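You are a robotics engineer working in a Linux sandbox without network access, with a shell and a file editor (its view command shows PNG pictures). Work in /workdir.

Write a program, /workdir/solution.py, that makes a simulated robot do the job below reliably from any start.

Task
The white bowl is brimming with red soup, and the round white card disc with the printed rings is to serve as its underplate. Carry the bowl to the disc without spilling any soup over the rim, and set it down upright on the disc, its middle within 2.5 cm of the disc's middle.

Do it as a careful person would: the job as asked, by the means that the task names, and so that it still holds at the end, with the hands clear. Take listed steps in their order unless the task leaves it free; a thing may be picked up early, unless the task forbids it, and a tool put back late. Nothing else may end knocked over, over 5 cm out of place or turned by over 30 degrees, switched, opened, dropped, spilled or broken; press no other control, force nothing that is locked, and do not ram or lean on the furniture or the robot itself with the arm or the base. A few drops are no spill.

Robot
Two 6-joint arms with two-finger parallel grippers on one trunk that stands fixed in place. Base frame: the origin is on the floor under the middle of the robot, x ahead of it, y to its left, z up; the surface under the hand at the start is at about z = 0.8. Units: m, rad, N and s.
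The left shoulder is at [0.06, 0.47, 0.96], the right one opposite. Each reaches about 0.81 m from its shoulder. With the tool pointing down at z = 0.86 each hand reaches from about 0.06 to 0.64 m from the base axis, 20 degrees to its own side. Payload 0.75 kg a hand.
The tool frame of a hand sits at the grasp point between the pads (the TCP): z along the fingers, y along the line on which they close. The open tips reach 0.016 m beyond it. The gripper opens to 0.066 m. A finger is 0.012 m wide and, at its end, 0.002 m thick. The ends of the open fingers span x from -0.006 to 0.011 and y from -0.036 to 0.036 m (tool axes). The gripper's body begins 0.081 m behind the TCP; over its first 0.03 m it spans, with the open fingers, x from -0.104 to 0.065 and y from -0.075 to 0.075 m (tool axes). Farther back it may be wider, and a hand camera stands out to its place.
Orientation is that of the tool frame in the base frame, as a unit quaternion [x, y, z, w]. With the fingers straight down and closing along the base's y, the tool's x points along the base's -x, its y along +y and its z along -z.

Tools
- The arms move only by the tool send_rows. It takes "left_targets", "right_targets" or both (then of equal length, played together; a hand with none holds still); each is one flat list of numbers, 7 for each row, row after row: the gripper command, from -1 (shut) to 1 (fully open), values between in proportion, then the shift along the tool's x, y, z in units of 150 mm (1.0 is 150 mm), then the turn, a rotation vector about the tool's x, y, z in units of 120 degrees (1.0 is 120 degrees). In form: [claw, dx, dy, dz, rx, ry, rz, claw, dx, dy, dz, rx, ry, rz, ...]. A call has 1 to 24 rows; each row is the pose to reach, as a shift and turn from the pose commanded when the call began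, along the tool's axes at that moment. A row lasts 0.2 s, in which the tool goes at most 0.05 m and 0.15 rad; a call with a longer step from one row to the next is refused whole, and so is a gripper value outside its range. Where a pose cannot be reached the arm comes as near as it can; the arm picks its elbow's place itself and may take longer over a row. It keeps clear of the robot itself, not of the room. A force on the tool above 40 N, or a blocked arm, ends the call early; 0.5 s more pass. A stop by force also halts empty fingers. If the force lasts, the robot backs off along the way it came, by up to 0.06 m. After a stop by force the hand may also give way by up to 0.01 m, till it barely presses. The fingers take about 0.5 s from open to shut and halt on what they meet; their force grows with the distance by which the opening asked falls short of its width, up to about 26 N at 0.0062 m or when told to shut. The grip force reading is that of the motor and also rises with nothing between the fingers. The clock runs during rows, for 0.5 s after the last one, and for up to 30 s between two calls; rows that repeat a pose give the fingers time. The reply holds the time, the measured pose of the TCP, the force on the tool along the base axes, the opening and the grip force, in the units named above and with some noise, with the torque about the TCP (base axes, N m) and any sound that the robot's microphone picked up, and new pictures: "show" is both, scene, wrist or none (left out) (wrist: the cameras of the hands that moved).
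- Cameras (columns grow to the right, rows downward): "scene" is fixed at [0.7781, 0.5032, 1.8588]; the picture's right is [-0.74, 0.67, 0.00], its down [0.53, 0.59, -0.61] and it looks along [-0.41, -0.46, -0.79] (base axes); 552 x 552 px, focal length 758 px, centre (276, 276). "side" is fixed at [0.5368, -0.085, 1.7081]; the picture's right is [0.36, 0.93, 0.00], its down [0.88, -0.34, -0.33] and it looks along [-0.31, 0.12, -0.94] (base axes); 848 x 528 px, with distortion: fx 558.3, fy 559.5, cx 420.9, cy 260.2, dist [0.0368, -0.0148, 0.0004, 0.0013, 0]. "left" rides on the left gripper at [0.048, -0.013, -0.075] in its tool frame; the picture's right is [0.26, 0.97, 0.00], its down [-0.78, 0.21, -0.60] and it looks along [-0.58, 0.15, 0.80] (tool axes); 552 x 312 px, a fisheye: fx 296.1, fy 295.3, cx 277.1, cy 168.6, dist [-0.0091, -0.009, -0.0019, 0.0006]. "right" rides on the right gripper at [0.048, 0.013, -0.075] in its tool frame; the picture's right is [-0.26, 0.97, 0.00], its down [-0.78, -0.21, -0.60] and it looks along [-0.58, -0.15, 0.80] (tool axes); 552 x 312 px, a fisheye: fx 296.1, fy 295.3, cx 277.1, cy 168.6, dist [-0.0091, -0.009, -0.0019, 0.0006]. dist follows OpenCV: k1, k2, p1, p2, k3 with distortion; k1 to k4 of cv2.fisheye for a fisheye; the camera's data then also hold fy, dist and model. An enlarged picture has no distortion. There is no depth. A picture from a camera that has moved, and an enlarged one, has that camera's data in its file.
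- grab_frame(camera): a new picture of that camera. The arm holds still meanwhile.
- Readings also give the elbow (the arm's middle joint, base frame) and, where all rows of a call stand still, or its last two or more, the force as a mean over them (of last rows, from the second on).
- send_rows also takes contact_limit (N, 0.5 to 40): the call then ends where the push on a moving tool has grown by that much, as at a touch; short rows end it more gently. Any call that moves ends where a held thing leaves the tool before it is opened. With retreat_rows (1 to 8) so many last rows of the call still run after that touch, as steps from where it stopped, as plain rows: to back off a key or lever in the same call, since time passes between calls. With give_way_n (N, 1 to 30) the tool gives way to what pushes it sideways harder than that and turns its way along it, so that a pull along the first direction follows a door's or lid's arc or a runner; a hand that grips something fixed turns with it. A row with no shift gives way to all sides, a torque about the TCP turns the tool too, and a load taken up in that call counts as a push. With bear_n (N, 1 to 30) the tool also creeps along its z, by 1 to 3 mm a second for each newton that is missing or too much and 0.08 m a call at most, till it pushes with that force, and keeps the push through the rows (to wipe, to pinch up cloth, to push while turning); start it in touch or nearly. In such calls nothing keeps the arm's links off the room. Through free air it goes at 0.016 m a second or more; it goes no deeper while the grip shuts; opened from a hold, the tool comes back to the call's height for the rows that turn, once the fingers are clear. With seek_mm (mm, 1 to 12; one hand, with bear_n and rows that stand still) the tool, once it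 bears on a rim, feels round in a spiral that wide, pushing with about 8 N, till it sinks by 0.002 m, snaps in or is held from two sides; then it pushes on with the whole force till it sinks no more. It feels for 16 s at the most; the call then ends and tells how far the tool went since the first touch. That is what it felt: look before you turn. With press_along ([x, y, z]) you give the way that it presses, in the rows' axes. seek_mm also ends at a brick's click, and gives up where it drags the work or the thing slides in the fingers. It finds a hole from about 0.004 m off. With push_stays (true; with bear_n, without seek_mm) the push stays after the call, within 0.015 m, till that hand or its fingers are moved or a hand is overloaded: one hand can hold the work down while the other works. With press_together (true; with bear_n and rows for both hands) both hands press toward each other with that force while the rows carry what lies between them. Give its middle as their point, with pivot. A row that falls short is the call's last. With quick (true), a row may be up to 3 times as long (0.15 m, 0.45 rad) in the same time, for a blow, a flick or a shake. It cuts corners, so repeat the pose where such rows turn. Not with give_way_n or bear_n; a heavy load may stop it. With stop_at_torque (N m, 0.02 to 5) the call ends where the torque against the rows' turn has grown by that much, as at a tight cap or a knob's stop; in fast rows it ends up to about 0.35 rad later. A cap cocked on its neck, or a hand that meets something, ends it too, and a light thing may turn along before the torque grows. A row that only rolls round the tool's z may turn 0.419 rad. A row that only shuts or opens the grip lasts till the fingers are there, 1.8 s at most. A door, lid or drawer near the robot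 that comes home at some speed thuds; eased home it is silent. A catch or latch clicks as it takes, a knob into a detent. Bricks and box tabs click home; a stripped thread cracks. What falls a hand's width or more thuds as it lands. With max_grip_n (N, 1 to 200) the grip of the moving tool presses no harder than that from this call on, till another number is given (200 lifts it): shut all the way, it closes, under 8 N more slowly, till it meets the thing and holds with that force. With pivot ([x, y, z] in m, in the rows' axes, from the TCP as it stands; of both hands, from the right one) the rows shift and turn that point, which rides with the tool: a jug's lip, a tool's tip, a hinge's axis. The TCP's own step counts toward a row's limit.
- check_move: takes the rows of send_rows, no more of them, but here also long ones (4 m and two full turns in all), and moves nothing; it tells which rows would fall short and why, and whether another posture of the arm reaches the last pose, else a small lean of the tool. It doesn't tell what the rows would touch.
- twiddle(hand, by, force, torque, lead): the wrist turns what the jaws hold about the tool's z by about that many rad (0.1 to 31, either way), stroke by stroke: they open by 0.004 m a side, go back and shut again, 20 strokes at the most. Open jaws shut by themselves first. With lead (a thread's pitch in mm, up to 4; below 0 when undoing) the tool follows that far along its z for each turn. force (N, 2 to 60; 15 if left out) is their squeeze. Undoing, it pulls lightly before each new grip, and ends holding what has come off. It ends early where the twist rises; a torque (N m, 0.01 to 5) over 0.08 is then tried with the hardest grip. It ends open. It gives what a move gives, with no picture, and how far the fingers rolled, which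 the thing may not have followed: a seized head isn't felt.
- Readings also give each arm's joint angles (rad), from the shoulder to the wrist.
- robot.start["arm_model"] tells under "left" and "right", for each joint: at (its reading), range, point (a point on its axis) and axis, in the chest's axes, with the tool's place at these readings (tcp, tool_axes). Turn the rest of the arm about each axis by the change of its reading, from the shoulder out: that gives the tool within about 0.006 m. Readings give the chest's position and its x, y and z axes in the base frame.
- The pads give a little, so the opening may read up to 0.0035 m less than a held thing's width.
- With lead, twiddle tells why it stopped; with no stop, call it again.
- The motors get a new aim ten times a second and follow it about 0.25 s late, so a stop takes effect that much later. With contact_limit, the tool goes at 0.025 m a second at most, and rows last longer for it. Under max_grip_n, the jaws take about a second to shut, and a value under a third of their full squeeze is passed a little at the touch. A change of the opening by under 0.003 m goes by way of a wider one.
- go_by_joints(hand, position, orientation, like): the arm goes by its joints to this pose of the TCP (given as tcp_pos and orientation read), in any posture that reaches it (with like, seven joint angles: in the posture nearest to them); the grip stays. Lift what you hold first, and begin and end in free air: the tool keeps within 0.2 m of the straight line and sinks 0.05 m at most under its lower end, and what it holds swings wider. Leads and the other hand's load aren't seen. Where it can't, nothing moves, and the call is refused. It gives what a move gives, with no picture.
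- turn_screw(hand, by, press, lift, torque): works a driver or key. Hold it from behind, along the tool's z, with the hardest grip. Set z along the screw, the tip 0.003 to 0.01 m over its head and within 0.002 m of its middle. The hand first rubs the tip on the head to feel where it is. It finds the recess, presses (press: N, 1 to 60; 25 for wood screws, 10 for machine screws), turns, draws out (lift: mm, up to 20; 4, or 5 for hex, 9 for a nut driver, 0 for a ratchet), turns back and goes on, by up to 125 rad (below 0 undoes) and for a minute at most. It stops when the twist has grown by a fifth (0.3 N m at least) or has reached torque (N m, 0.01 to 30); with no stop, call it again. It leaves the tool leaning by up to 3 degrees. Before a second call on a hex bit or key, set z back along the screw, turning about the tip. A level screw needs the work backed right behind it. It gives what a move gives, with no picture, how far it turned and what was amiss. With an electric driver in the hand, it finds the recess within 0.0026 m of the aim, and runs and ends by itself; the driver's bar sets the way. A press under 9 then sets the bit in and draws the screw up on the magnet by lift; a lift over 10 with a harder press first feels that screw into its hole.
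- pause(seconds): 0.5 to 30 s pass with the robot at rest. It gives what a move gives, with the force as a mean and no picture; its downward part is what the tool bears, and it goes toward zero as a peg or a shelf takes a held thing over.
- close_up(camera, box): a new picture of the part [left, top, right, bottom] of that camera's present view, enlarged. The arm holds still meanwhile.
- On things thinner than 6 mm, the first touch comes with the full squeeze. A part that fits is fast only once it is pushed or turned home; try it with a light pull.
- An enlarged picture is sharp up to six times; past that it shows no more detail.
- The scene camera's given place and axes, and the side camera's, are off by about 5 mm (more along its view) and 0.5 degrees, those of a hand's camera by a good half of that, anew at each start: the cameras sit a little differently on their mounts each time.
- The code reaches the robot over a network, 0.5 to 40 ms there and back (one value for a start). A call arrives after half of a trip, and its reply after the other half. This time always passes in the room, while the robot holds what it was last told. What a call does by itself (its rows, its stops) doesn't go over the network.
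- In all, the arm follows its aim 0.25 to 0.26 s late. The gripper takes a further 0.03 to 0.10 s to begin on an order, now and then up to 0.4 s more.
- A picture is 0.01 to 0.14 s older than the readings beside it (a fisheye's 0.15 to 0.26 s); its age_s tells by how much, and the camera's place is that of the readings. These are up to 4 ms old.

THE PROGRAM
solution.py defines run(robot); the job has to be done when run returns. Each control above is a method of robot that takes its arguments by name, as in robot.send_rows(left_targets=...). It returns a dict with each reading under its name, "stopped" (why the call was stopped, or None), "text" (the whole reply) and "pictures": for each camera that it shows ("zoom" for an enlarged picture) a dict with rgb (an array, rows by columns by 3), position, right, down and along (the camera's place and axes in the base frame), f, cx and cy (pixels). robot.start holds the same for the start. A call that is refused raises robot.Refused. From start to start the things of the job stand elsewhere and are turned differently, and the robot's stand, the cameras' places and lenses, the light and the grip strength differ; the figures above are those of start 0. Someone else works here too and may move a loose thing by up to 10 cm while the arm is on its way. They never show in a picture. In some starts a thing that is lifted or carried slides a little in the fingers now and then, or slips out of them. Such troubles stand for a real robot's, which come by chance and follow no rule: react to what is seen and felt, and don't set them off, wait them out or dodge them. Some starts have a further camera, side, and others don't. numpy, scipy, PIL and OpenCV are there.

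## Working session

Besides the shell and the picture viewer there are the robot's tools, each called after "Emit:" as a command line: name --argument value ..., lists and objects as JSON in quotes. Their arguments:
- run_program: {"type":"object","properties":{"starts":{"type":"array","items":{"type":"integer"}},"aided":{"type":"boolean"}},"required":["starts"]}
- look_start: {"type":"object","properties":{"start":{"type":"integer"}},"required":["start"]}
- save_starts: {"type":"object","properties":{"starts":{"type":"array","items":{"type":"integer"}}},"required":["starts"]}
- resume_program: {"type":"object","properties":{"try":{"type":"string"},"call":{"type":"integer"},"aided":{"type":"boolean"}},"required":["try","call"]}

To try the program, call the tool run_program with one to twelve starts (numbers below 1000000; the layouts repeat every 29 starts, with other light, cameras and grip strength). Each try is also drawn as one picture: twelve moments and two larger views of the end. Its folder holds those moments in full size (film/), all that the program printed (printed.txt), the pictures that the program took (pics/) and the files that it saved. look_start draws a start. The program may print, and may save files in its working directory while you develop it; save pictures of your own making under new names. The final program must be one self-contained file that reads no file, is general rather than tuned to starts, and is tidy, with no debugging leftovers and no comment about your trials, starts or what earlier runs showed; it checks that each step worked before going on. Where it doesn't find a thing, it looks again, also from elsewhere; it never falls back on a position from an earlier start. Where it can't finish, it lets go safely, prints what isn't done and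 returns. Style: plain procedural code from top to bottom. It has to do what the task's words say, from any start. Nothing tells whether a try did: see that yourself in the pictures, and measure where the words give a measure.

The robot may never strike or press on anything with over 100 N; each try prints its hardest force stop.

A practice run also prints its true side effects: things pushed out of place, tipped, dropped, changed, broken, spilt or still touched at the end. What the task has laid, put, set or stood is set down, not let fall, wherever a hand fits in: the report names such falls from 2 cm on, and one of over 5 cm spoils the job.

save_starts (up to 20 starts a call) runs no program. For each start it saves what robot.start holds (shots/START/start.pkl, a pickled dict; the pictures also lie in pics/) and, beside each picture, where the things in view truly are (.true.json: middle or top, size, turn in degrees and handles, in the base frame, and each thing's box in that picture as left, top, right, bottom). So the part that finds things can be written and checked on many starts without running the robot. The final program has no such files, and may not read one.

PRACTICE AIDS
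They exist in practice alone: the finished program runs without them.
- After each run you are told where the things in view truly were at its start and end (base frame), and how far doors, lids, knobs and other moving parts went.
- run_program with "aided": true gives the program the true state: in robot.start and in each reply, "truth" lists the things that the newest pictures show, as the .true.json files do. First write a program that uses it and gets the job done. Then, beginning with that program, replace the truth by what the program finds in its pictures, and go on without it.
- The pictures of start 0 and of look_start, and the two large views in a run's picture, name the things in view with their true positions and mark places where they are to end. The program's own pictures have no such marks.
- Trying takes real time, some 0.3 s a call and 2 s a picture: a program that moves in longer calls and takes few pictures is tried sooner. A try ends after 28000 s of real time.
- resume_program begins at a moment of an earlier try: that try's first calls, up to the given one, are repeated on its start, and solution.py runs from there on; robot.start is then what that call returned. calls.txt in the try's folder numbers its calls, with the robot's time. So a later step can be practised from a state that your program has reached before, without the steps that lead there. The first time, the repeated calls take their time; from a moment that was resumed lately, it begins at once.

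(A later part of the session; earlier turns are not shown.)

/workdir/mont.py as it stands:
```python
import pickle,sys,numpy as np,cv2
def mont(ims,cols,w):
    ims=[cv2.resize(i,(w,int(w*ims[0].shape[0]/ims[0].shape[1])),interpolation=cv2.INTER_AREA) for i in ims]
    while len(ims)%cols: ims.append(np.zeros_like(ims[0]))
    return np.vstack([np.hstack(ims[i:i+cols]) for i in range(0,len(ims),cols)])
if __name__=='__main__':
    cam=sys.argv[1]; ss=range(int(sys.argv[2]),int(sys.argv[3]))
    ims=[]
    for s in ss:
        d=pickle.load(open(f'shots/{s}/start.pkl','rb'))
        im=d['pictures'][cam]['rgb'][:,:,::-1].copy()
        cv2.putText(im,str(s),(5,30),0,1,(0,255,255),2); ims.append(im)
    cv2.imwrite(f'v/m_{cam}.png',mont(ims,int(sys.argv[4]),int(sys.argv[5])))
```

Emit:
run_program --starts '[1,4,5,6,7,10]' --aided true

```text
start 1: the program crashed; ended at 32 s after 12 calls; force stops 0; side effects: spilled 4 ml or g; spilled 4 ml, and the words allow no drop; bead bowl is still touched; something was spilt; picture: runs/009_start1/film.png
truly, at the start (base frame, m): bead bowl middle [0.402, -0.252, 0.826], turned -108.0 degrees; braiding disc middle [0.446, 0.139, 0.801], turned 28.0 degrees; gift box lid middle [0.545, 0.305, 0.824], turned -86.0 degrees; gift box middle [0.545, 0.305, 0.815], turned -86.0 degrees; dip dish middle [0.655, 0.25, 0.815], turned -90.0 degrees; crimp tube packet middle [0.703, -0.018, 0.804], turned -90.0 degrees; tweezers middle [0.712, 0.107, 0.803], turned -90.0 degrees; tweezer leg middle [0.723, 0.109, 0.803], turned to -0.0 degrees (shut 0.0, open 8.0); copper wire reel middle [0.64, 0.335, 0.81], turned -90.0 degrees; head pin bag middle [0.731, 0.055, 0.803], turned -90.0 degrees; crimp bead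 packet middle [0.695, -0.096, 0.802], turned -90.0 degrees
truly, at the end (base frame, m): bead bowl middle [0.4, -0.254, 0.834], turned -116.0 degrees; braiding disc middle [0.446, 0.139, 0.801], turned 28.0 degrees; spray bottle trigger middle [0.342, 0.575, 1.025], turned to -0.0 degrees (shut 0.0, open 20.0); spray bottle middle [0.305, 0.575, 0.935], turned 180.0 degrees; sponge middle [0.415, 0.575, 0.816]; steel bench block middle [0.545, -0.52, 0.81], turned -85.0 degrees; gift box lid middle [0.545, 0.305, 0.824], turned -86.0 degrees; eye pin middle [0.689, -0.145, 0.801], turned -90.0 degrees; eye pin middle [0.691, -0.148, 0.801], turned -88.0 degrees; eye pin middle [0.694, -0.159, 0.801], turned -90.0 degrees; eye pin middle [0.693, -0.155, 0.801], turned -87.0 degrees; eye pin middle [0.695, -0.161, 0.801], turned -91.0 degrees; silver bangle middle [0.545, 0.48, 0.804], turned -90.0 degrees; eye pin middle [0.696, -0.161, 0.801], turned -92.0 degrees; measuring jug middle [0.335, 0.72, 0.872], turned 110.0 degrees; gift box middle [0.545, 0.305, 0.815], turned -86.0 degrees
truly, parts that move: tweezer leg turns from 0 (shut) to 8 (open) degrees: -0 at the start, -0 to -0 on the way, -0 at the end; spray bottle trigger turns from 0 (shut) to 20 (open) degrees: -0 at the start, -0 to -0 on the way, -0 at the end
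{'flare': 16, 'lean': -30, 'depth': 0.022, 'lift': 0.02}
Traceback (most recent call last):
  File "solution.py", line 228, in run
    for dz,ld in((.002,2),(.004,2),(.007,0),(.012,0),(P['lift'],0)): step(c0+UP*dz,'lift',load=ld)
                                                                     ~~~~^^^^^^^^^^^^^^^^^^^^^^^^^
  File "solution.py", line 226, in step
    glide(H,target-R@G[0],R,v=v,hold=1,nmin=4,show='wrist',load=tau/np.array([43,265,227,10.4,37,10.4]));look_held(G,up);rep(tag)
    ~~~~~^^^^^^^^^^^^^^^^^^^^^^^^^^^^^^^^^^^^^^^^^^^^^^^^^^^^^^^^^^^^^^^^^^^^^^^^^^^^^^^^^^^^^^^^^^^^^^^
  File "solution.py", line 166, in glide
    r=play(H,qs+qs[-1:]*hold,show=show,**kw)
  File "solution.py", line 150, in play
    r=H['robot'].send_rows(**{H['name']+'_targets':[float(x) for x in rows]},show=show,**kw)
Refused: row 5 steps farther than a row can; nothing moved

start 4: the program crashed; ended at 42 s after 17 calls; force stops 1, the hardest at 40 N; side effects: spilled 4 ml or g; spilled 4 ml, and the words allow no drop; bead bowl is still touched; something was spilt; picture: runs/009_start4/film.png
truly, at the start (base frame, m): bead bowl middle [0.466, -0.122, 0.826], turned 65.0 degrees; braiding disc middle [0.531, 0.119, 0.801], turned 102.0 degrees; gift box lid middle [0.545, 0.355, 0.824], turned -86.0 degrees; gift box middle [0.545, 0.355, 0.815], turned -86.0 degrees; eye pin middle [0.689, -0.095, 0.801], turned -90.0 degrees; eye pin middle [0.693, -0.105, 0.801], turned -87.0 degrees; eye pin middle [0.694, -0.109, 0.801], turned -90.0 degrees; eye pin middle [0.695, -0.111, 0.801], turned -91.0 degrees; dip dish middle [0.655, 0.3, 0.815], turned -90.0 degrees; crimp bead packet middle [0.695, -0.046, 0.802], turned -90.0 degrees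; crimp tube packet middle [0.703, 0.032, 0.804], turned -90.0 degrees; head pin middle [0.712, 0.102, 0.802], turned -90.0 degrees; head pin middle [0.713, 0.112, 0.803], turned -90.0 degrees; head pin middle [0.715, 0.107, 0.803], turned -90.0 degrees; head pin middle [0.715, 0.104, 0.803], turned -90.0 degrees; eye pin bag middle [0.717, -0.108, 0.801], turned -90.0 degrees
truly, at the end (base frame, m): bead bowl middle [0.519, 0.122, 0.848], turned 71.0 degrees; braiding disc middle [0.531, 0.119, 0.801], turned 102.0 degrees; gift box lid middle [0.545, 0.355, 0.824], turned -86.0 degrees; gift box middle [0.545, 0.355, 0.815], turned -86.0 degrees; dip dish middle [0.655, 0.3, 0.815], turned -90.0 degrees; tweezers middle [0.712, 0.157, 0.803], turned -90.0 degrees; head pin middle [0.713, 0.112, 0.803], turned -90.0 degrees; tweezer leg middle [0.723, 0.159, 0.803], turned to -0.0 degrees (shut 0.0, open 8.0); head pin middle [0.712, 0.102, 0.802], turned -90.0 degrees; head pin middle [0.715, 0.107, 0.803], turned -90.0 degrees; head pin middle [0.715, 0.104, 0.803], turned -90.0 degrees; head pin bag middle [0.731, 0.105, 0.803], turned -90.0 degrees; crimp tube packet middle [0.703, 0.032, 0.804], turned -90.0 degrees; copper wire reel middle [0.64, 0.385, 0.81], turned -90.0 degrees; ear wire middle [0.744, 0.056, 0.8], turned -90.0 degrees; head pin bag zip middle [0.764, 0.101, 0.803], turned to -0.0 degrees (shut 0.0, open 80.0)
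truly, parts that move: earring hook turns from 0 (shut) to 80 (open) degrees: 0 at the start, 0 to 0 on the way, 0 at the end; eye pin bag zip turns from 0 (shut) to 80 (open) degrees: -0 at the start, -0 to -0 on the way, -0 at the end; dark bracelet last link turns from 0 (shut) to 100 (open) degrees: -0 at the start, -0 to -0 on the way, -0 at the end; dark bracelet tenth link turns from 0 (shut) to 100 (open) degrees: -0 at the start, -0 to -0 on the way, -0 at the end; tweezer leg turns from 0 (shut) to 8 (open) degrees: -0 at the start, -0 to -0 on the way, -0 at the end; head pin bag zip turns from 0 (shut) to 80 (open) degrees: -0 at the start, -0 to -0 on the way, -0 at the end
{'flare': 16, 'lean': 30, 'depth': 0.022, 'lift': 0.02}
STOPPED stopped in row 6 (left hand): the force on the tool passed its limit at 40 N (the readings are from after the stop); the commanded pose is now the measured one clock: 28.4
left_tcp_pos: [0.4668, -0.0614, 0.8658]
left_orientation: [0.066, 0.961, -0.142, 0.23]
left_contact_force: [-15.4, 23.3, -4.7]
left_ft_torque: [-0.09, -0.28, -0.09]
left_opening: 0.0053
left_finger_force: 31.6
left_joint angles: [0.97, 0.929, 0.0, 0.831, -0.232, 0.876, 0.937]
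left_elbow: [0.2168, 0.2432, 1.0893]
right_tcp_pos: [0.3277, -0.4232, 1.081]
right_orientation: [0.0, 1.0, 0.002, -0.004]
right_contact_force: [-0.9, 0.5, -1.7]
right_ft_torque: [0.09, -0.18, 0.04]
right_opening: 0.066
right_finger_force: 0.0
right_joint angles: [0.169, -0.281, 0.0, 1.799, 0.005, 1.634, 0.168]
right_elbow: [0.0335, -0.4739, 1.2654]
left joints allow a turn about the tool's z of: [4.014, -2.094]
chest position: [0.0001, -0.0001, 0.9599]
chest axes: [[1.0, 0.0, -0.0001], [0.0, 1.0, 0.0], [0.0001, 0.0, 1.0]]
stops so far: 1, the hardest at 40 N
stopped in row 6 (left hand): the force on the tool passed its limit at 40 N (the readings are from after the stop); the commanded pose is now the measured one
Traceback (most recent call last):
  File "solution.py", line 233, in run
    k=np.ceil(L/.07);t=c+v/k;t[2]=goal[2];step(t,'carry')
                                          ~~~~^^^^^^^^^^^
  File "solution.py", line 226, in step
    glide(H,target-R@G[0],R,v=v,hold=1,nmin=4,show='wrist',load=tau/np.array([43,265,227,10.4,37,10.4]));look_held(G,up);rep(tag)
                                                                                                         ~~~~~~~~~^^^^^^
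  File "solution.py", line 217, in look_held
    B.update(f)
    ~~~~~~~~^^^
TypeError: 'NoneType' object is not iterable

start 5: the program ran to its end; ended at 59 s after 26 calls; force stops 0; side effects: none; picture: runs/009_start5/film.png
truly, at the start (base frame, m): bead bowl middle [0.457, -0.06, 0.826], turned -154.0 degrees; braiding disc middle [0.499, 0.096, 0.801], turned 58.0 degrees; gift box lid middle [0.545, 0.355, 0.824], turned -86.0 degrees; gift box middle [0.545, 0.355, 0.815], turned -86.0 degrees; dip dish middle [0.655, 0.3, 0.815], turned -90.0 degrees; crimp bead packet middle [0.695, -0.046, 0.802], turned -90.0 degrees; head pin middle [0.713, 0.112, 0.803], turned -90.0 degrees; eye pin bag middle [0.717, -0.108, 0.801], turned -90.0 degrees; crimp tube packet middle [0.703, 0.032, 0.804], turned -90.0 degrees; head pin middle [0.715, 0.104, 0.803], turned -90.0 degrees; tweezers middle [0.712, 0.157, 0.803], turned -90.0 degrees; drop earring middle [0.72, -0.021, 0.806], turned -90.0 degrees; tweezer leg middle [0.723, 0.159, 0.803], turned to -0.0 degrees (shut 0.0, open 8.0); head pin bag middle [0.731, 0.105, 0.803], turned -90.0 degrees; copper wire reel middle [0.64, 0.385, 0.81], turned -90.0 degrees; toggle bar middle [0.731, -0.051, 0.802], turned -90.0 degrees
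truly, at the end (base frame, m): bead bowl middle [0.501, 0.092, 0.827], turned -145.0 degrees; braiding disc middle [0.499, 0.096, 0.801], turned 58.0 degrees; gift box lid middle [0.545, 0.355, 0.824], turned -86.0 degrees; gift box middle [0.545, 0.355, 0.815], turned -86.0 degrees; dip dish middle [0.655, 0.3, 0.815], turned -90.0 degrees; head pin middle [0.713, 0.112, 0.803], turned -90.0 degrees; head pin middle [0.715, 0.107, 0.803], turned -90.0 degrees; head pin middle [0.715, 0.104, 0.803], turned -90.0 degrees; tweezers middle [0.712, 0.157, 0.803], turned -90.0 degrees; tweezer leg middle [0.723, 0.159, 0.803], turned to -0.0 degrees (shut 0.0, open 8.0); crimp tube packet middle [0.703, 0.032, 0.804], turned -90.0 degrees; head pin bag middle [0.731, 0.105, 0.803], turned -90.0 degrees; copper wire reel middle [0.64, 0.385, 0.81], turned -90.0 degrees; chasing hammer middle [0.273, -0.697, 0.812], turned 88.0 degrees; steel bench block middle [0.545, -0.47, 0.81], turned -85.0 degrees; order card middle [0.385, -0.635, 0.8], turned -87.0 degrees
truly, parts that move: tweezer leg turns from 0 (shut) to 8 (open) degrees: -0 at the start, -0 to -0 on the way, -0 at the end; dark bracelet last link turns from 0 (shut) to 100 (open) degrees: -0 at the start, -0 to -0 on the way, -0 at the end; eye pin bag zip turns from 0 (shut) to 80 (open) degrees: -0 at the start, -0 to -0 on the way, -0 at the end; earring hook turns from 0 (shut) to 80 (open) degrees: 0 at the start, 0 to 0 on the way, 0 at the end
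{'flare': 16, 'lean': -20, 'depth': 0.022, 'lift': 0.02}

start 6: the program ran to its end; ended at 64 s after 26 calls; force stops 0; side effects: none; picture: runs/009_start6/film.png
truly, at the start (base frame, m): bead bowl middle [0.37, 0.014, 0.826], turned 68.0 degrees; braiding disc middle [0.5, 0.17, 0.801], turned -128.0 degrees; gift box lid middle [0.545, 0.355, 0.824], turned -86.0 degrees; gift box middle [0.545, 0.355, 0.815], turned -86.0 degrees; spray bottle trigger middle [0.342, 0.625, 1.025], turned to -0.0 degrees (shut 0.0, open 20.0); dip dish middle [0.655, 0.3, 0.815], turned -90.0 degrees; copper wire reel middle [0.64, 0.385, 0.81], turned -90.0 degrees; resin pendant middle [0.613, 0.473, 0.803], turned -30.0 degrees; silver bangle middle [0.545, 0.53, 0.804], turned -90.0 degrees; spray bottle middle [0.305, 0.625, 0.935], turned 180.0 degrees; silver ring middle [0.615, 0.53, 0.803], turned -90.0 degrees; sponge middle [0.415, 0.625, 0.816]; tweezers middle [0.712, 0.157, 0.803], turned -90.0 degrees; tweezer leg middle [0.723, 0.159, 0.803], turned to -0.0 degrees (shut 0.0, open 8.0); head pin bag middle [0.731, 0.105, 0.803], turned -90.0 degrees
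truly, at the end (base frame, m): bead bowl middle [0.501, 0.168, 0.827], turned 84.0 degrees; braiding disc middle [0.5, 0.17, 0.801], turned -128.0 degrees; gift box lid middle [0.545, 0.355, 0.824], turned -86.0 degrees; gift box middle [0.545, 0.355, 0.815], turned -86.0 degrees; dip dish middle [0.655, 0.3, 0.815], turned -90.0 degrees; copper wire reel middle [0.64, 0.385, 0.81], turned -90.0 degrees; tweezers middle [0.712, 0.157, 0.803], turned -90.0 degrees; tweezer leg middle [0.723, 0.159, 0.803], turned to -0.0 degrees (shut 0.0, open 8.0); resin pendant middle [0.613, 0.473, 0.803], turned -30.0 degrees; head pin bag middle [0.731, 0.105, 0.803], turned -90.0 degrees; steel bench block middle [0.545, -0.47, 0.81], turned -85.0 degrees; chasing hammer middle [0.273, -0.697, 0.812], turned 88.0 degrees; order card middle [0.385, -0.635, 0.8], turned -87.0 degrees; silver bangle middle [0.545, 0.53, 0.804], turned -90.0 degrees; crimp tube packet middle [0.703, 0.032, 0.804], turned -90.0 degrees; rubber stamp middle [0.54, -0.58, 0.839], turned -10.0 degrees
truly, parts that move: spray bottle trigger turns from 0 (shut) to 20 (open) degrees: -0 at the start, -0 to -0 on the way, -0 at the end; tweezer leg turns from 0 (shut) to 8 (open) degrees: -0 at the start, -0 to -0 on the way, -0 at the end; head pin bag zip turns from 0 (shut) to 80 (open) degrees: -0 at the start, -0 to -0 on the way, -0 at the end
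{'flare': 16, 'lean': 0, 'depth': 0.016, 'lift': 0.02}

start 7: the program ran to its end; ended at 58 s after 26 calls; force stops 0; side effects: none; picture: runs/009_start7/film.png
truly, at the start (base frame, m): bead bowl middle [0.407, -0.082, 0.826], turned 46.0 degrees; braiding disc middle [0.453, 0.121, 0.801], turned -49.0 degrees; gift box lid middle [0.545, 0.355, 0.824], turned -86.0 degrees; gift box middle [0.545, 0.355, 0.815], turned -86.0 degrees
truly, at the end (base frame, m): bead bowl middle [0.452, 0.114, 0.827], turned 60.0 degrees; braiding disc middle [0.454, 0.12, 0.801], turned -49.0 degrees; gift box lid middle [0.545, 0.355, 0.824], turned -86.0 degrees; gift box middle [0.545, 0.355, 0.815], turned -86.0 degrees; dip dish middle [0.655, 0.3, 0.815], turned -90.0 degrees; chasing hammer middle [0.273, -0.697, 0.812], turned 88.0 degrees; steel bench block middle [0.545, -0.47, 0.81], turned -85.0 degrees; copper wire reel middle [0.64, 0.385, 0.81], turned -90.0 degrees; order card middle [0.385, -0.635, 0.8], turned -87.0 degrees; rubber stamp middle [0.54, -0.58, 0.839], turned -10.0 degrees; crimp tube packet middle [0.703, 0.032, 0.804], turned -90.0 degrees; head pin bag middle [0.731, 0.105, 0.803], turned -90.0 degrees; crimp bead packet middle [0.695, -0.046, 0.802], turned -90.0 degrees; resin pendant middle [0.613, 0.473, 0.803], turned -30.0 degrees; copper blank middle [0.615, -0.475, 0.801], turned -90.0 degrees; drop earring middle [0.72, -0.021, 0.806], turned -90.0 degrees
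truly, parts that move: tweezer leg turns from 0 (shut) to 8 (open) degrees: -0 at the start, -0 to -0 on the way, -0 at the end; dark bracelet fifth link turns from 0 (shut) to 100 (open) degrees: -0 at the start, -0 to -0 on the way, -0 at the end; green bag zip turns from 0 (shut) to 80 (open) degrees: -0 at the start, -0 to -0 on the way, -0 at the end; eye pin bag zip turns from 0 (shut) to 80 (open) degrees: -0 at the start, -0 to -0 on the way, -0 at the end; dark bracelet last link turns from 0 (shut) to 100 (open) degrees: -0 at the start, -0 to -0 on the way, -0 at the end; head pin bag zip turns from 0 (shut) to 80 (open) degrees: -0 at the start, -0 to -0 on the way, -0 at the end
{'flare': 18, 'lean': 0, 'depth': 0.028, 'lift': 0.02}

start 10: the program ran to its end; ended at 66 s after 28 calls; force stops 0; side effects: none; picture: runs/009_start10/film.png
truly, at the start (base frame, m): bead bowl middle [0.424, -0.229, 0.826], turned 161.0 degrees; braiding disc middle [0.555, -0.004, 0.801], turned 37.0 degrees; steel bench block middle [0.545, -0.52, 0.81], turned -85.0 degrees; leather tag middle [0.662, -0.474, 0.801], turned -96.0 degrees; copper blank middle [0.615, -0.525, 0.801], turned -90.0 degrees; gift box lid middle [0.545, 0.305, 0.824], turned -86.0 degrees; gift box middle [0.545, 0.305, 0.815], turned -86.0 degrees; leather tag middle [0.7, -0.47, 0.801], turned -82.0 degrees; eye pin bag middle [0.718, -0.158, 0.801], turned -90.0 degrees; rubber stamp middle [0.54, -0.63, 0.839], turned -10.0 degrees; crimp tube packet middle [0.703, -0.018, 0.804], turned -90.0 degrees; crimp bead packet middle [0.695, -0.096, 0.802], turned -90.0 degrees; eye pin bag zip middle [0.738, -0.16, 0.801], turned to -0.0 degrees (shut 0.0,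 open 80.0); dip dish middle [0.655, 0.25, 0.815], turned -90.0 degrees; lid middle [0.825, -0.39, 0.889], turned -90.0 degrees; head pin bag middle [0.731, 0.055, 0.803], turned -90.0 degrees
truly, at the end (base frame, m): bead bowl middle [0.559, -0.001, 0.827], turned 174.0 degrees; braiding disc middle [0.556, -0.004, 0.801], turned 37.0 degrees; spray bottle middle [0.305, 0.575, 0.935], turned -180.0 degrees; crimp bead packet middle [0.695, -0.096, 0.802], turned -90.0 degrees; crimp tube packet middle [0.703, -0.018, 0.804], turned -90.0 degrees; drop earring middle [0.72, -0.07, 0.806], turned -90.0 degrees; head pin middle [0.712, 0.052, 0.802], turned -90.0 degrees; head pin middle [0.715, 0.054, 0.803], turned -90.0 degrees; head pin middle [0.715, 0.057, 0.803], turned -90.0 degrees; head pin middle [0.713, 0.062, 0.803], turned -90.0 degrees; toggle bar middle [0.731, -0.101, 0.802], turned -90.0 degrees; head pin bag middle [0.731, 0.055, 0.803], turned -90.0 degrees; eye pin bag middle [0.718, -0.158, 0.801], turned -90.0 degrees; crystal bead earring middle [0.748, -0.051, 0.802], turned -90.0 degrees; sponge middle [0.415, 0.575, 0.816]; dark bracelet last link middle [0.745, -0.117, 0.802], turned to -0.0 degrees (shut 0.0, open 100.0)
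truly, parts that move: eye pin bag zip turns from 0 (shut) to 80 (open) degrees: -0 at the start, -0 to -0 on the way, -0 at the end; dark bracelet last link turns from 0 (shut) to 100 (open) degrees: -0 at the start, -0 to -0 on the way, -0 at the end; earring hook turns from 0 (shut) to 80 (open) degrees: 0 at the start, 0 to 0 on the way, 0 at the end
{'flare': 16, 'lean': -20, 'depth': 0.018, 'lift': 0.02}
```

```bash
cd /workdir; for s in 1 4; do echo == $s; cat runs/009_start$s/log.txt; done; for s in 5 6 7 10; do echo == $s; cat runs/009_start$s/log.txt | cut -d'|' -f2,3 | awk 'NR>=3 && (NR<=9 || NR%3==0)'; done; python3 - <<'E'
import cv2,glob,numpy as np
from mont import mont
ims=[]
for s,h,ix in((1,'right',[3,4,5,6]),(4,'left',[3,4,9,10])):
    fs=sorted(glob.glob(f'runs/009_start{s}/pics/*_{h}.png'))
    for i in ix: ims.append(cv2.imread(fs[min(i,len(fs)-1)]))
cv2.imwrite('v/a.png',mont(ims,4,460))
E
```

```text
== 1
hover z929.0 err [0.2 0.5 2.6] [ 0.9 -0. ] bias [ 0.4 -0. -1.8 -0.3] op66.2 | n 47 68 tilt [-0. -0.] d5.7 c [ -0.1 53.9 114.2] [29.2 13.2] cz849.3 up [-2.2 1.3] | ([0.402, -0.252, 0.826], 0)
above z872.3 err [-1.9 0.9 -4.2] [-0.4 0.5] bias [-0.4 -0.1 -2.7 -0.3] op66.2 | n 63 61 tilt [-0. -0.1] d5.8 c [ 4.4 57.2 51.4] [27.5 15.7] cz849.3 up [-1.8 1.6] | ([0.402, -0.252, 0.826], 0)
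down z839.1 err [-0.4 0.9 -0.4] [-0.3 -0.1] bias [-0.4 0. -1.3 -0. ] op30.1 | n 47 54 tilt [0. 0.1] d5.5 c [ 0.5 54.1 9.9] [27.8 15.7] cz848.2 up [-2.1 2.2] | ([0.402, -0.252, 0.826], 0)
shut z838.9 err [-0.4 0.9 -0.4] [-0.3 -0.1] bias [-0.4 0. -1.3 -0. ] op6.0 | n 57 58 tilt [ 0.1 -0.6] d5.5 c [-4.1 54.5 6.9] [28. 15.3] cz848.3 up [-1.6 2.2] | ([0.402, -0.256, 0.826], 0)
lift z843.2 err [ 0.1 -0.4 1.8] [0.1 0.3] bias [-0.3 0. 2.2 -0.6] op6.0 | n 50 55 tilt [-0.8 2.3] d5.5 c [-4.8 54.6 8.1] [27.2 16.9] cz850.4 up [-1.9 2.2] | ([0.401, -0.257, 0.827], 3)
lift z845.3 err [2.1 1.9 2.4] [-0.2 -1. ] bias [-0.3 0.1 0.1 -0.3] op6.3 | n 45 58 tilt [-0.4 1.1] d5.5 c [-10. 54.2 11.8] [26.4 20.4] cz850.2 up [-0.5 1.7] | ([0.403, -0.256, 0.828], 4)
lift z847.7 err [ 0.2 -1.9 -1.5] [0.1 0.2] bias [-0.5 -0.1 -5.7 -0.3] op6.9 | n 52 57 tilt [-1.2 2. ] d5.5 c [-11.8 53.8 14. ] [25.4 22.3] cz850.8 up [-0.4 1.9] | ([0.4, -0.258, 0.829], 5)
lift z855.5 err [1.6 1.5 0.5] [ 0.9 -0.3] bias [ -0.7 -0.2 -46.8 -0.2] op8.0 | n 54 31 tilt [-2.3 3.3] d5.5 c [-14.4 52.9 19.3] [24.5 24.7] cz855.0 up [-1.2 2.5] | ([0.4, -0.254, 0.834], 8)
== 4
hover z921.7 err [-1.4 0.7 -4.7] [0.4 0.4] bias [-0.3 -0.2 -0. -0.1] op66.0 | n 66 62 tilt [0. 0.1] d5.8 c [ -3.7 -61.5 99.7] [-26.6 -14.9] cz856.6 up [-0.6 0.7] | ([0.466, -0.122, 0.826], 0)
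above z885.4 err [2. 0.6 0.3] [ 0.4 -0.2] bias [-0.5 0.3 -0.2 -0.5] op66.0 | n 68 63 tilt [0.1 0.1] d6.0 c [ -0.8 -54.5 53.7] [-27.6 -15.7] cz856.7 up [-0.6 0.3] | ([0.466, -0.122, 0.826], 0)
down z847.7 err [-0.2 0.2 -0.9] [ 0. -0.1] bias [-0.5 0.1 0.2 -0.4] op30.1 | n 51 51 tilt [-0. -0.] d5.5 c [ -2.8 -54.2 8.4] [-27.5 -16. ] cz857.2 up [-0.8 0.1] | ([0.466, -0.122, 0.826], 0)
shut z848.0 err [-0.2 0.2 -0.9] [ 0. -0.1] bias [-0.5 0.1 0.2 -0.4] op5.3 | n 15 32 tilt [-0.4 1.6] d5.5 c [ 7.1 -54. 3.6] [-27.8 -15.6] cz856.6 up [-1. -1.] | ([0.455, -0.12, 0.826], 0)
lift z849.9 err [-0.5 -1.2 -1.7] [-0.4 0.3] bias [-1. 0. -0.1 -0.5] op5.3 | n 28 35 tilt [ 0.2 -0.1] d5.5 c [ 7.5 -54. 3.4] [-27.7 -15.7] cz857.4 up [-0.5 -0.7] | ([0.455, -0.121, 0.826], 1)
lift z852.0 err [-0.4 -1.2 -1. ] [-0. -0.1] bias [-1.6 0.1 0.2 -1. ] op5.3 | n 31 39 tilt [ 0.3 -0.3] d5.5 c [ 7.6 -53.8 4.2] [-27.7 -15.9] cz858.8 up [-0.2 -0.6] | ([0.455, -0.121, 0.828], 2)
lift z850.4 err [-0.3 0.8 -6. ] [0.3 0.1] bias [-2.1 -0.1 0.6 -0.7] op5.3 | n 26 33 tilt [-0.3 -0.2] d5.5 c [ 7.8 -54. 3.7] [-27.7 -16.2] cz857.7 up [-0.5 -0.9] | ([0.455, -0.119, 0.826], 2)
lift z855.4 err [ 0.7 1. -5.7] [0.2 0.6] bias [-2.6 0. -0.3 -0.6] op5.3 | n 16 40 tilt [0.9 0.8] d5.5 c [ 8.4 -54. 4. ] [-27.5 -16.3] cz862.4 up [ 1.1 -2.2] | ([0.455, -0.118, 0.831], 2)
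lift z871.0 err [0.3 0.7 0.7] [-0.3 -0.4] bias [-2.1 -1. 0. 0.3] op5.3 | n 16 35 tilt [0.1 0.3] d5.5 c [ 8.4 -54. 3.8] [-27.5 -16.5] cz877.7 up [ 0.7 -2.6] | ([0.455, -0.119, 0.846], 3)
carry z865.8 err [ -8.8 -54.1 -4.5] [0.4 0.4] bias [ 1. -0.4 0.2 0.3] op5.3 | n 20 35 tilt [-0.2 -0.3] d5.5 c [ 8. -53.8 4. ] [-27.5 -16.3] cz871.7 up [ 0.9 -2.4] | ([0.459, -0.111, 0.841], 4)
carry z852.5 err [ -4. -1.1 -17.9] [0.9 0.9] bias [-0.6 -0.4 0. 0.8] op5.3 | n 15 32 tilt [-1.1 0.3] d5.5 c [ 7.8 -54.2 3.4] [-27.6 -15.8] cz858.8 up [ 0.9 -2.8] | ([0.47, -0.053, 0.828], 4)
carry z865.4 err [-1.2 0.8 -5.3] [0.6 1.1] bias [-1.2 0.1 -1.1 -0.1] op5.3 | n 20 28 tilt [-1.7 -0.8] d5.5 c [ 8. -54. 4.1] [-27.5 -16.3] cz870.2 up [ 0. -2.9] | ([0.485, 0.007, 0.84], 5)
carry z872.4 err [ 0.2 -0.2 1.2] [-0.1 -0.2] bias [-1.1 -0. -1. 0. ] op5.3 | n 32 16 tilt [ 0.1 -1.7] d5.5 c [ 7.2 -53.7 4.4] [-27.6 -16. ] cz878.0 up [ 0. -0.7] | ([0.503, 0.066, 0.848], 3)
== 5
 n 47 54 tilt [-0. -0.1] d5.4 c [ 1.9 -53.3 9.3] [ 18.9 -15.7] cz861.2 up [0. 1.] | ([0.457, -0.06, 0.826], 0)
 n 44 47 tilt [0.4 0.6] d5.4 c [ 0.5 -58.3 10.7] [ 19.3 -15.3] cz860.8 up [0.2 1.2] | ([0.461, -0.063, 0.826], 0)
 n 28 46 tilt [0.2 1.3] d5.4 c [ -0.3 -58. 11.5] [ 19.2 -15.3] cz860.5 up [1.6 0.7] | ([0.461, -0.063, 0.826], 1)
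 n 33 45 tilt [-0.1 -0.2] d5.4 c [ -0.3 -57.9 11.8] [ 19.2 -15.8] cz864.9 up [1.3 0.7] | ([0.46, -0.065, 0.83], 3)
 n 41 47 tilt [-0.2 -1.5] d5.4 c [ 0.1 -57.8 12.1] [ 19.2 -16.1] cz861.6 up [0.2 0.9] | ([0.461, -0.062, 0.827], 3)
 n 35 47 tilt [0.2 0.8] d5.4 c [ -0.2 -58.2 11.6] [ 19. -16.3] cz869.8 up [1.6 0.5] | ([0.461, -0.062, 0.835], 1)
 n 42 46 tilt [ 0.1 -1.5] d5.4 c [ -0.2 -58.2 11.9] [ 19.1 -16.2] cz880.7 up [0.4 1.1] | ([0.459, -0.061, 0.846], 3)
 n 42 41 tilt [ 2.7 -0.8] d5.4 c [ -1.1 -57.9 13.3] [ 21.7 -16.5] cz881.8 up [0.2 1.3] | ([0.503, 0.092, 0.848], 4)
 n 43 43 tilt [-0.4 -1. ] d5.4 c [ 0.3 -58.2 14.8] [ 23.1 -16.3] cz867.0 up [-0.1 -0. ] | ([0.502, 0.091, 0.834], 2)
 n 49 47 tilt [-0.1 0.4] d5.4 c [ 0.8 -58.6 14.6] [ 23.3 -15.9] cz860.3 up [-0.3 0. ] | ([0.501, 0.091, 0.827], 0)
== 6
 n 46 54 tilt [ 0. -0.] d5.4 c [ 2.4 -53.5 14.1] [ -0.2 -15.4] cz852.0 up [-2. -0.2] | ([0.37, 0.014, 0.826], 0)
 n 38 40 tilt [ 0.1 -0.2] d5.4 c [ 2.9 -53.9 13.5] [ -0.1 -15.5] cz851.8 up [-2.1 -0. ] | ([0.37, 0.014, 0.826], 0)
 n 38 41 tilt [ 0.2 -0.2] d5.4 c [ 2.6 -53.8 13.9] [ 0. -15.6] cz851.7 up [-2.1 0. ] | ([0.37, 0.014, 0.826], 0)
 n 12 41 tilt [2.8 1.9] d5.4 c [ 6.2 -53. 14.4] [ 0.7 -16. ] cz852.3 up [ 0.9 -0.9] | ([0.369, 0.014, 0.826], 1)
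 n 29 41 tilt [-0.9 0.2] d5.4 c [ 5.9 -53.2 15. ] [ 0.9 -15.6] cz861.8 up [-0.5 -0.7] | ([0.368, 0.009, 0.837], 2)
 n 29 41 tilt [-0.3 0.1] d5.4 c [ 6.5 -53.7 14.5] [ 1.1 -16.3] cz863.2 up [-0.4 -1.7] | ([0.367, 0.013, 0.838], 2)
 n 42 40 tilt [-0.2 -1.3] d5.4 c [ 7.1 -53.3 14.7] [ 1.4 -16.1] cz871.3 up [-1.7 -0.8] | ([0.367, 0.014, 0.846], 2)
 n 36 41 tilt [0.2 0.3] d5.4 c [ 6.3 -53.9 15.3] [ 1.2 -15.5] cz874.9 up [-0.4 -1. ] | ([0.498, 0.168, 0.85], 2)
 n 36 41 tilt [0.5 0.7] d5.4 c [ 6.9 -53.8 15.2] [ 1.4 -16. ] cz856.0 up [-0.5 -1.4] | ([0.499, 0.17, 0.83], 1)
 n 36 41 tilt [-0.1 0.9] d5.4 c [ 7.1 -53.7 14.2] [ 1.6 -15.3] cz853.0 up [-1.5 -1.1] | ([0.501, 0.168, 0.827], 1)
== 7
 n 45 52 tilt [0. 0.] d5.3 c [ 1.8 -51.5 3.5] [ 0.1 -17.3] cz853.7 up [-2.9 0.5] | ([0.407, -0.082, 0.826], 0)
 n 18 42 tilt [0.8 1.8] d5.3 c [ 4.6 -53.6 4. ] [ 0.6 -16.4] cz854.5 up [-2.3 0.2] | ([0.408, -0.088, 0.826], 1)
 n 17 40 tilt [0.8 1.5] d5.3 c [ 5.1 -54.1 3.9] [ 0.8 -16.5] cz854.0 up [-1.1 -0.7] | ([0.407, -0.086, 0.826], 1)
 n 42 40 tilt [-0.5 -0.6] d5.3 c [ 4.9 -53.7 4.4] [ 0.6 -16.3] cz862.7 up [-2.4 0.2] | ([0.409, -0.089, 0.835], 2)
 n 37 41 tilt [-0.2 -0.4] d5.3 c [ 4.6 -53.8 4.6] [ 0.5 -16.3] cz854.5 up [-2.4 0.4] | ([0.406, -0.089, 0.827], 1)
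 n 36 40 tilt [-0. -0.3] d5.3 c [ 4.5 -53.7 5. ] [ 0.5 -16.1] cz866.3 up [-2.5 0.5] | ([0.404, -0.086, 0.839], 1)
 n 37 39 tilt [-0. -0.4] d5.3 c [ 4.9 -53.8 5.2] [ 0.8 -16.2] cz872.3 up [-2.7 0.2] | ([0.406, -0.085, 0.845], 1)
 n 33 35 tilt [0.1 0.1] d5.3 c [ 4.7 -54. 4.6] [ 0.4 -16.5] cz875.8 up [-2.3 -0.1] | ([0.452, 0.113, 0.847], 1)
 n 25 39 tilt [-0.1 -0.5] d5.3 c [ 4.4 -54. 5.3] [ 0.7 -16.1] cz857.0 up [-0.9 -0.4] | ([0.45, 0.118, 0.829], 3)
 n 40 39 tilt [-0.4 -0.4] d5.3 c [ 4.9 -54.1 4.6] [ 0.8 -15.8] cz856.3 up [-2.4 -0.1] | ([0.452, 0.116, 0.828], 2)
== 10
 n 37 37 tilt [0. 0.] d5.4 c [ 6.8 54. 13.7] [18. 15.8] cz846.7 up [-2.5 4.2] | ([0.424, -0.229, 0.826], 0)
 n 41 40 tilt [0. 0.] d5.3 c [-0.5 52.9 13.9] [19.3 15.8] cz846.6 up [-2.5 4.4] | ([0.424, -0.229, 0.826], 0)
 n 51 45 tilt [ 0.3 -0.6] d5.3 c [-1.8 53.1 13.1] [18.9 15.5] cz846.9 up [-2. 3.7] | ([0.424, -0.229, 0.826], 0)
 n 38 44 tilt [0.4 0.1] d5.3 c [-2.5 52.6 13.9] [18. 15.5] cz847.2 up [-1.9 2.5] | ([0.425, -0.229, 0.827], 2)
 n 37 39 tilt [0.4 1.8] d5.3 c [-4.1 51.4 17. ] [17.3 17.7] cz848.4 up [-1.9 1.5] | ([0.427, -0.226, 0.828], 5)
 n 46 39 tilt [-0.7 0.8] d5.3 c [-4.1 52. 17.7] [17.2 19.1] cz853.9 up [-1.7 2. ] | ([0.426, -0.224, 0.833], 4)
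 n 41 36 tilt [-0.1 0.7] d5.3 c [-4.2 52.1 17.6] [17.1 19.5] cz858.4 up [-1.5 2.1] | ([0.422, -0.227, 0.837], 3)
 n 40 46 tilt [-0.1 -1.1] d5.3 c [-2.3 53.4 19.9] [18.7 20. ] cz864.1 up [-2. 4.7] | ([0.49, -0.115, 0.844], 2)
 n 35 32 tilt [-0.3 -0.5] d5.3 c [-2.1 53.5 21.2] [19. 20.2] cz860.5 up [-2.7 5.6] | ([0.556, 0.002, 0.841], 2)
 n 43 33 tilt [ 0.2 -0.4] d5.3 c [-1.8 53.8 19.4] [19. 20.6] cz848.1 up [-4. 5.3] | ([0.555, -0.001, 0.827], 0)
 n 48 29 tilt [-0.2 -0. ] d5.3 c [-1.6 53.9 18.3] [19.5 19.4] cz848.0 up [-3.9 5.4] | ([0.557, -0.002, 0.827], 1)
```

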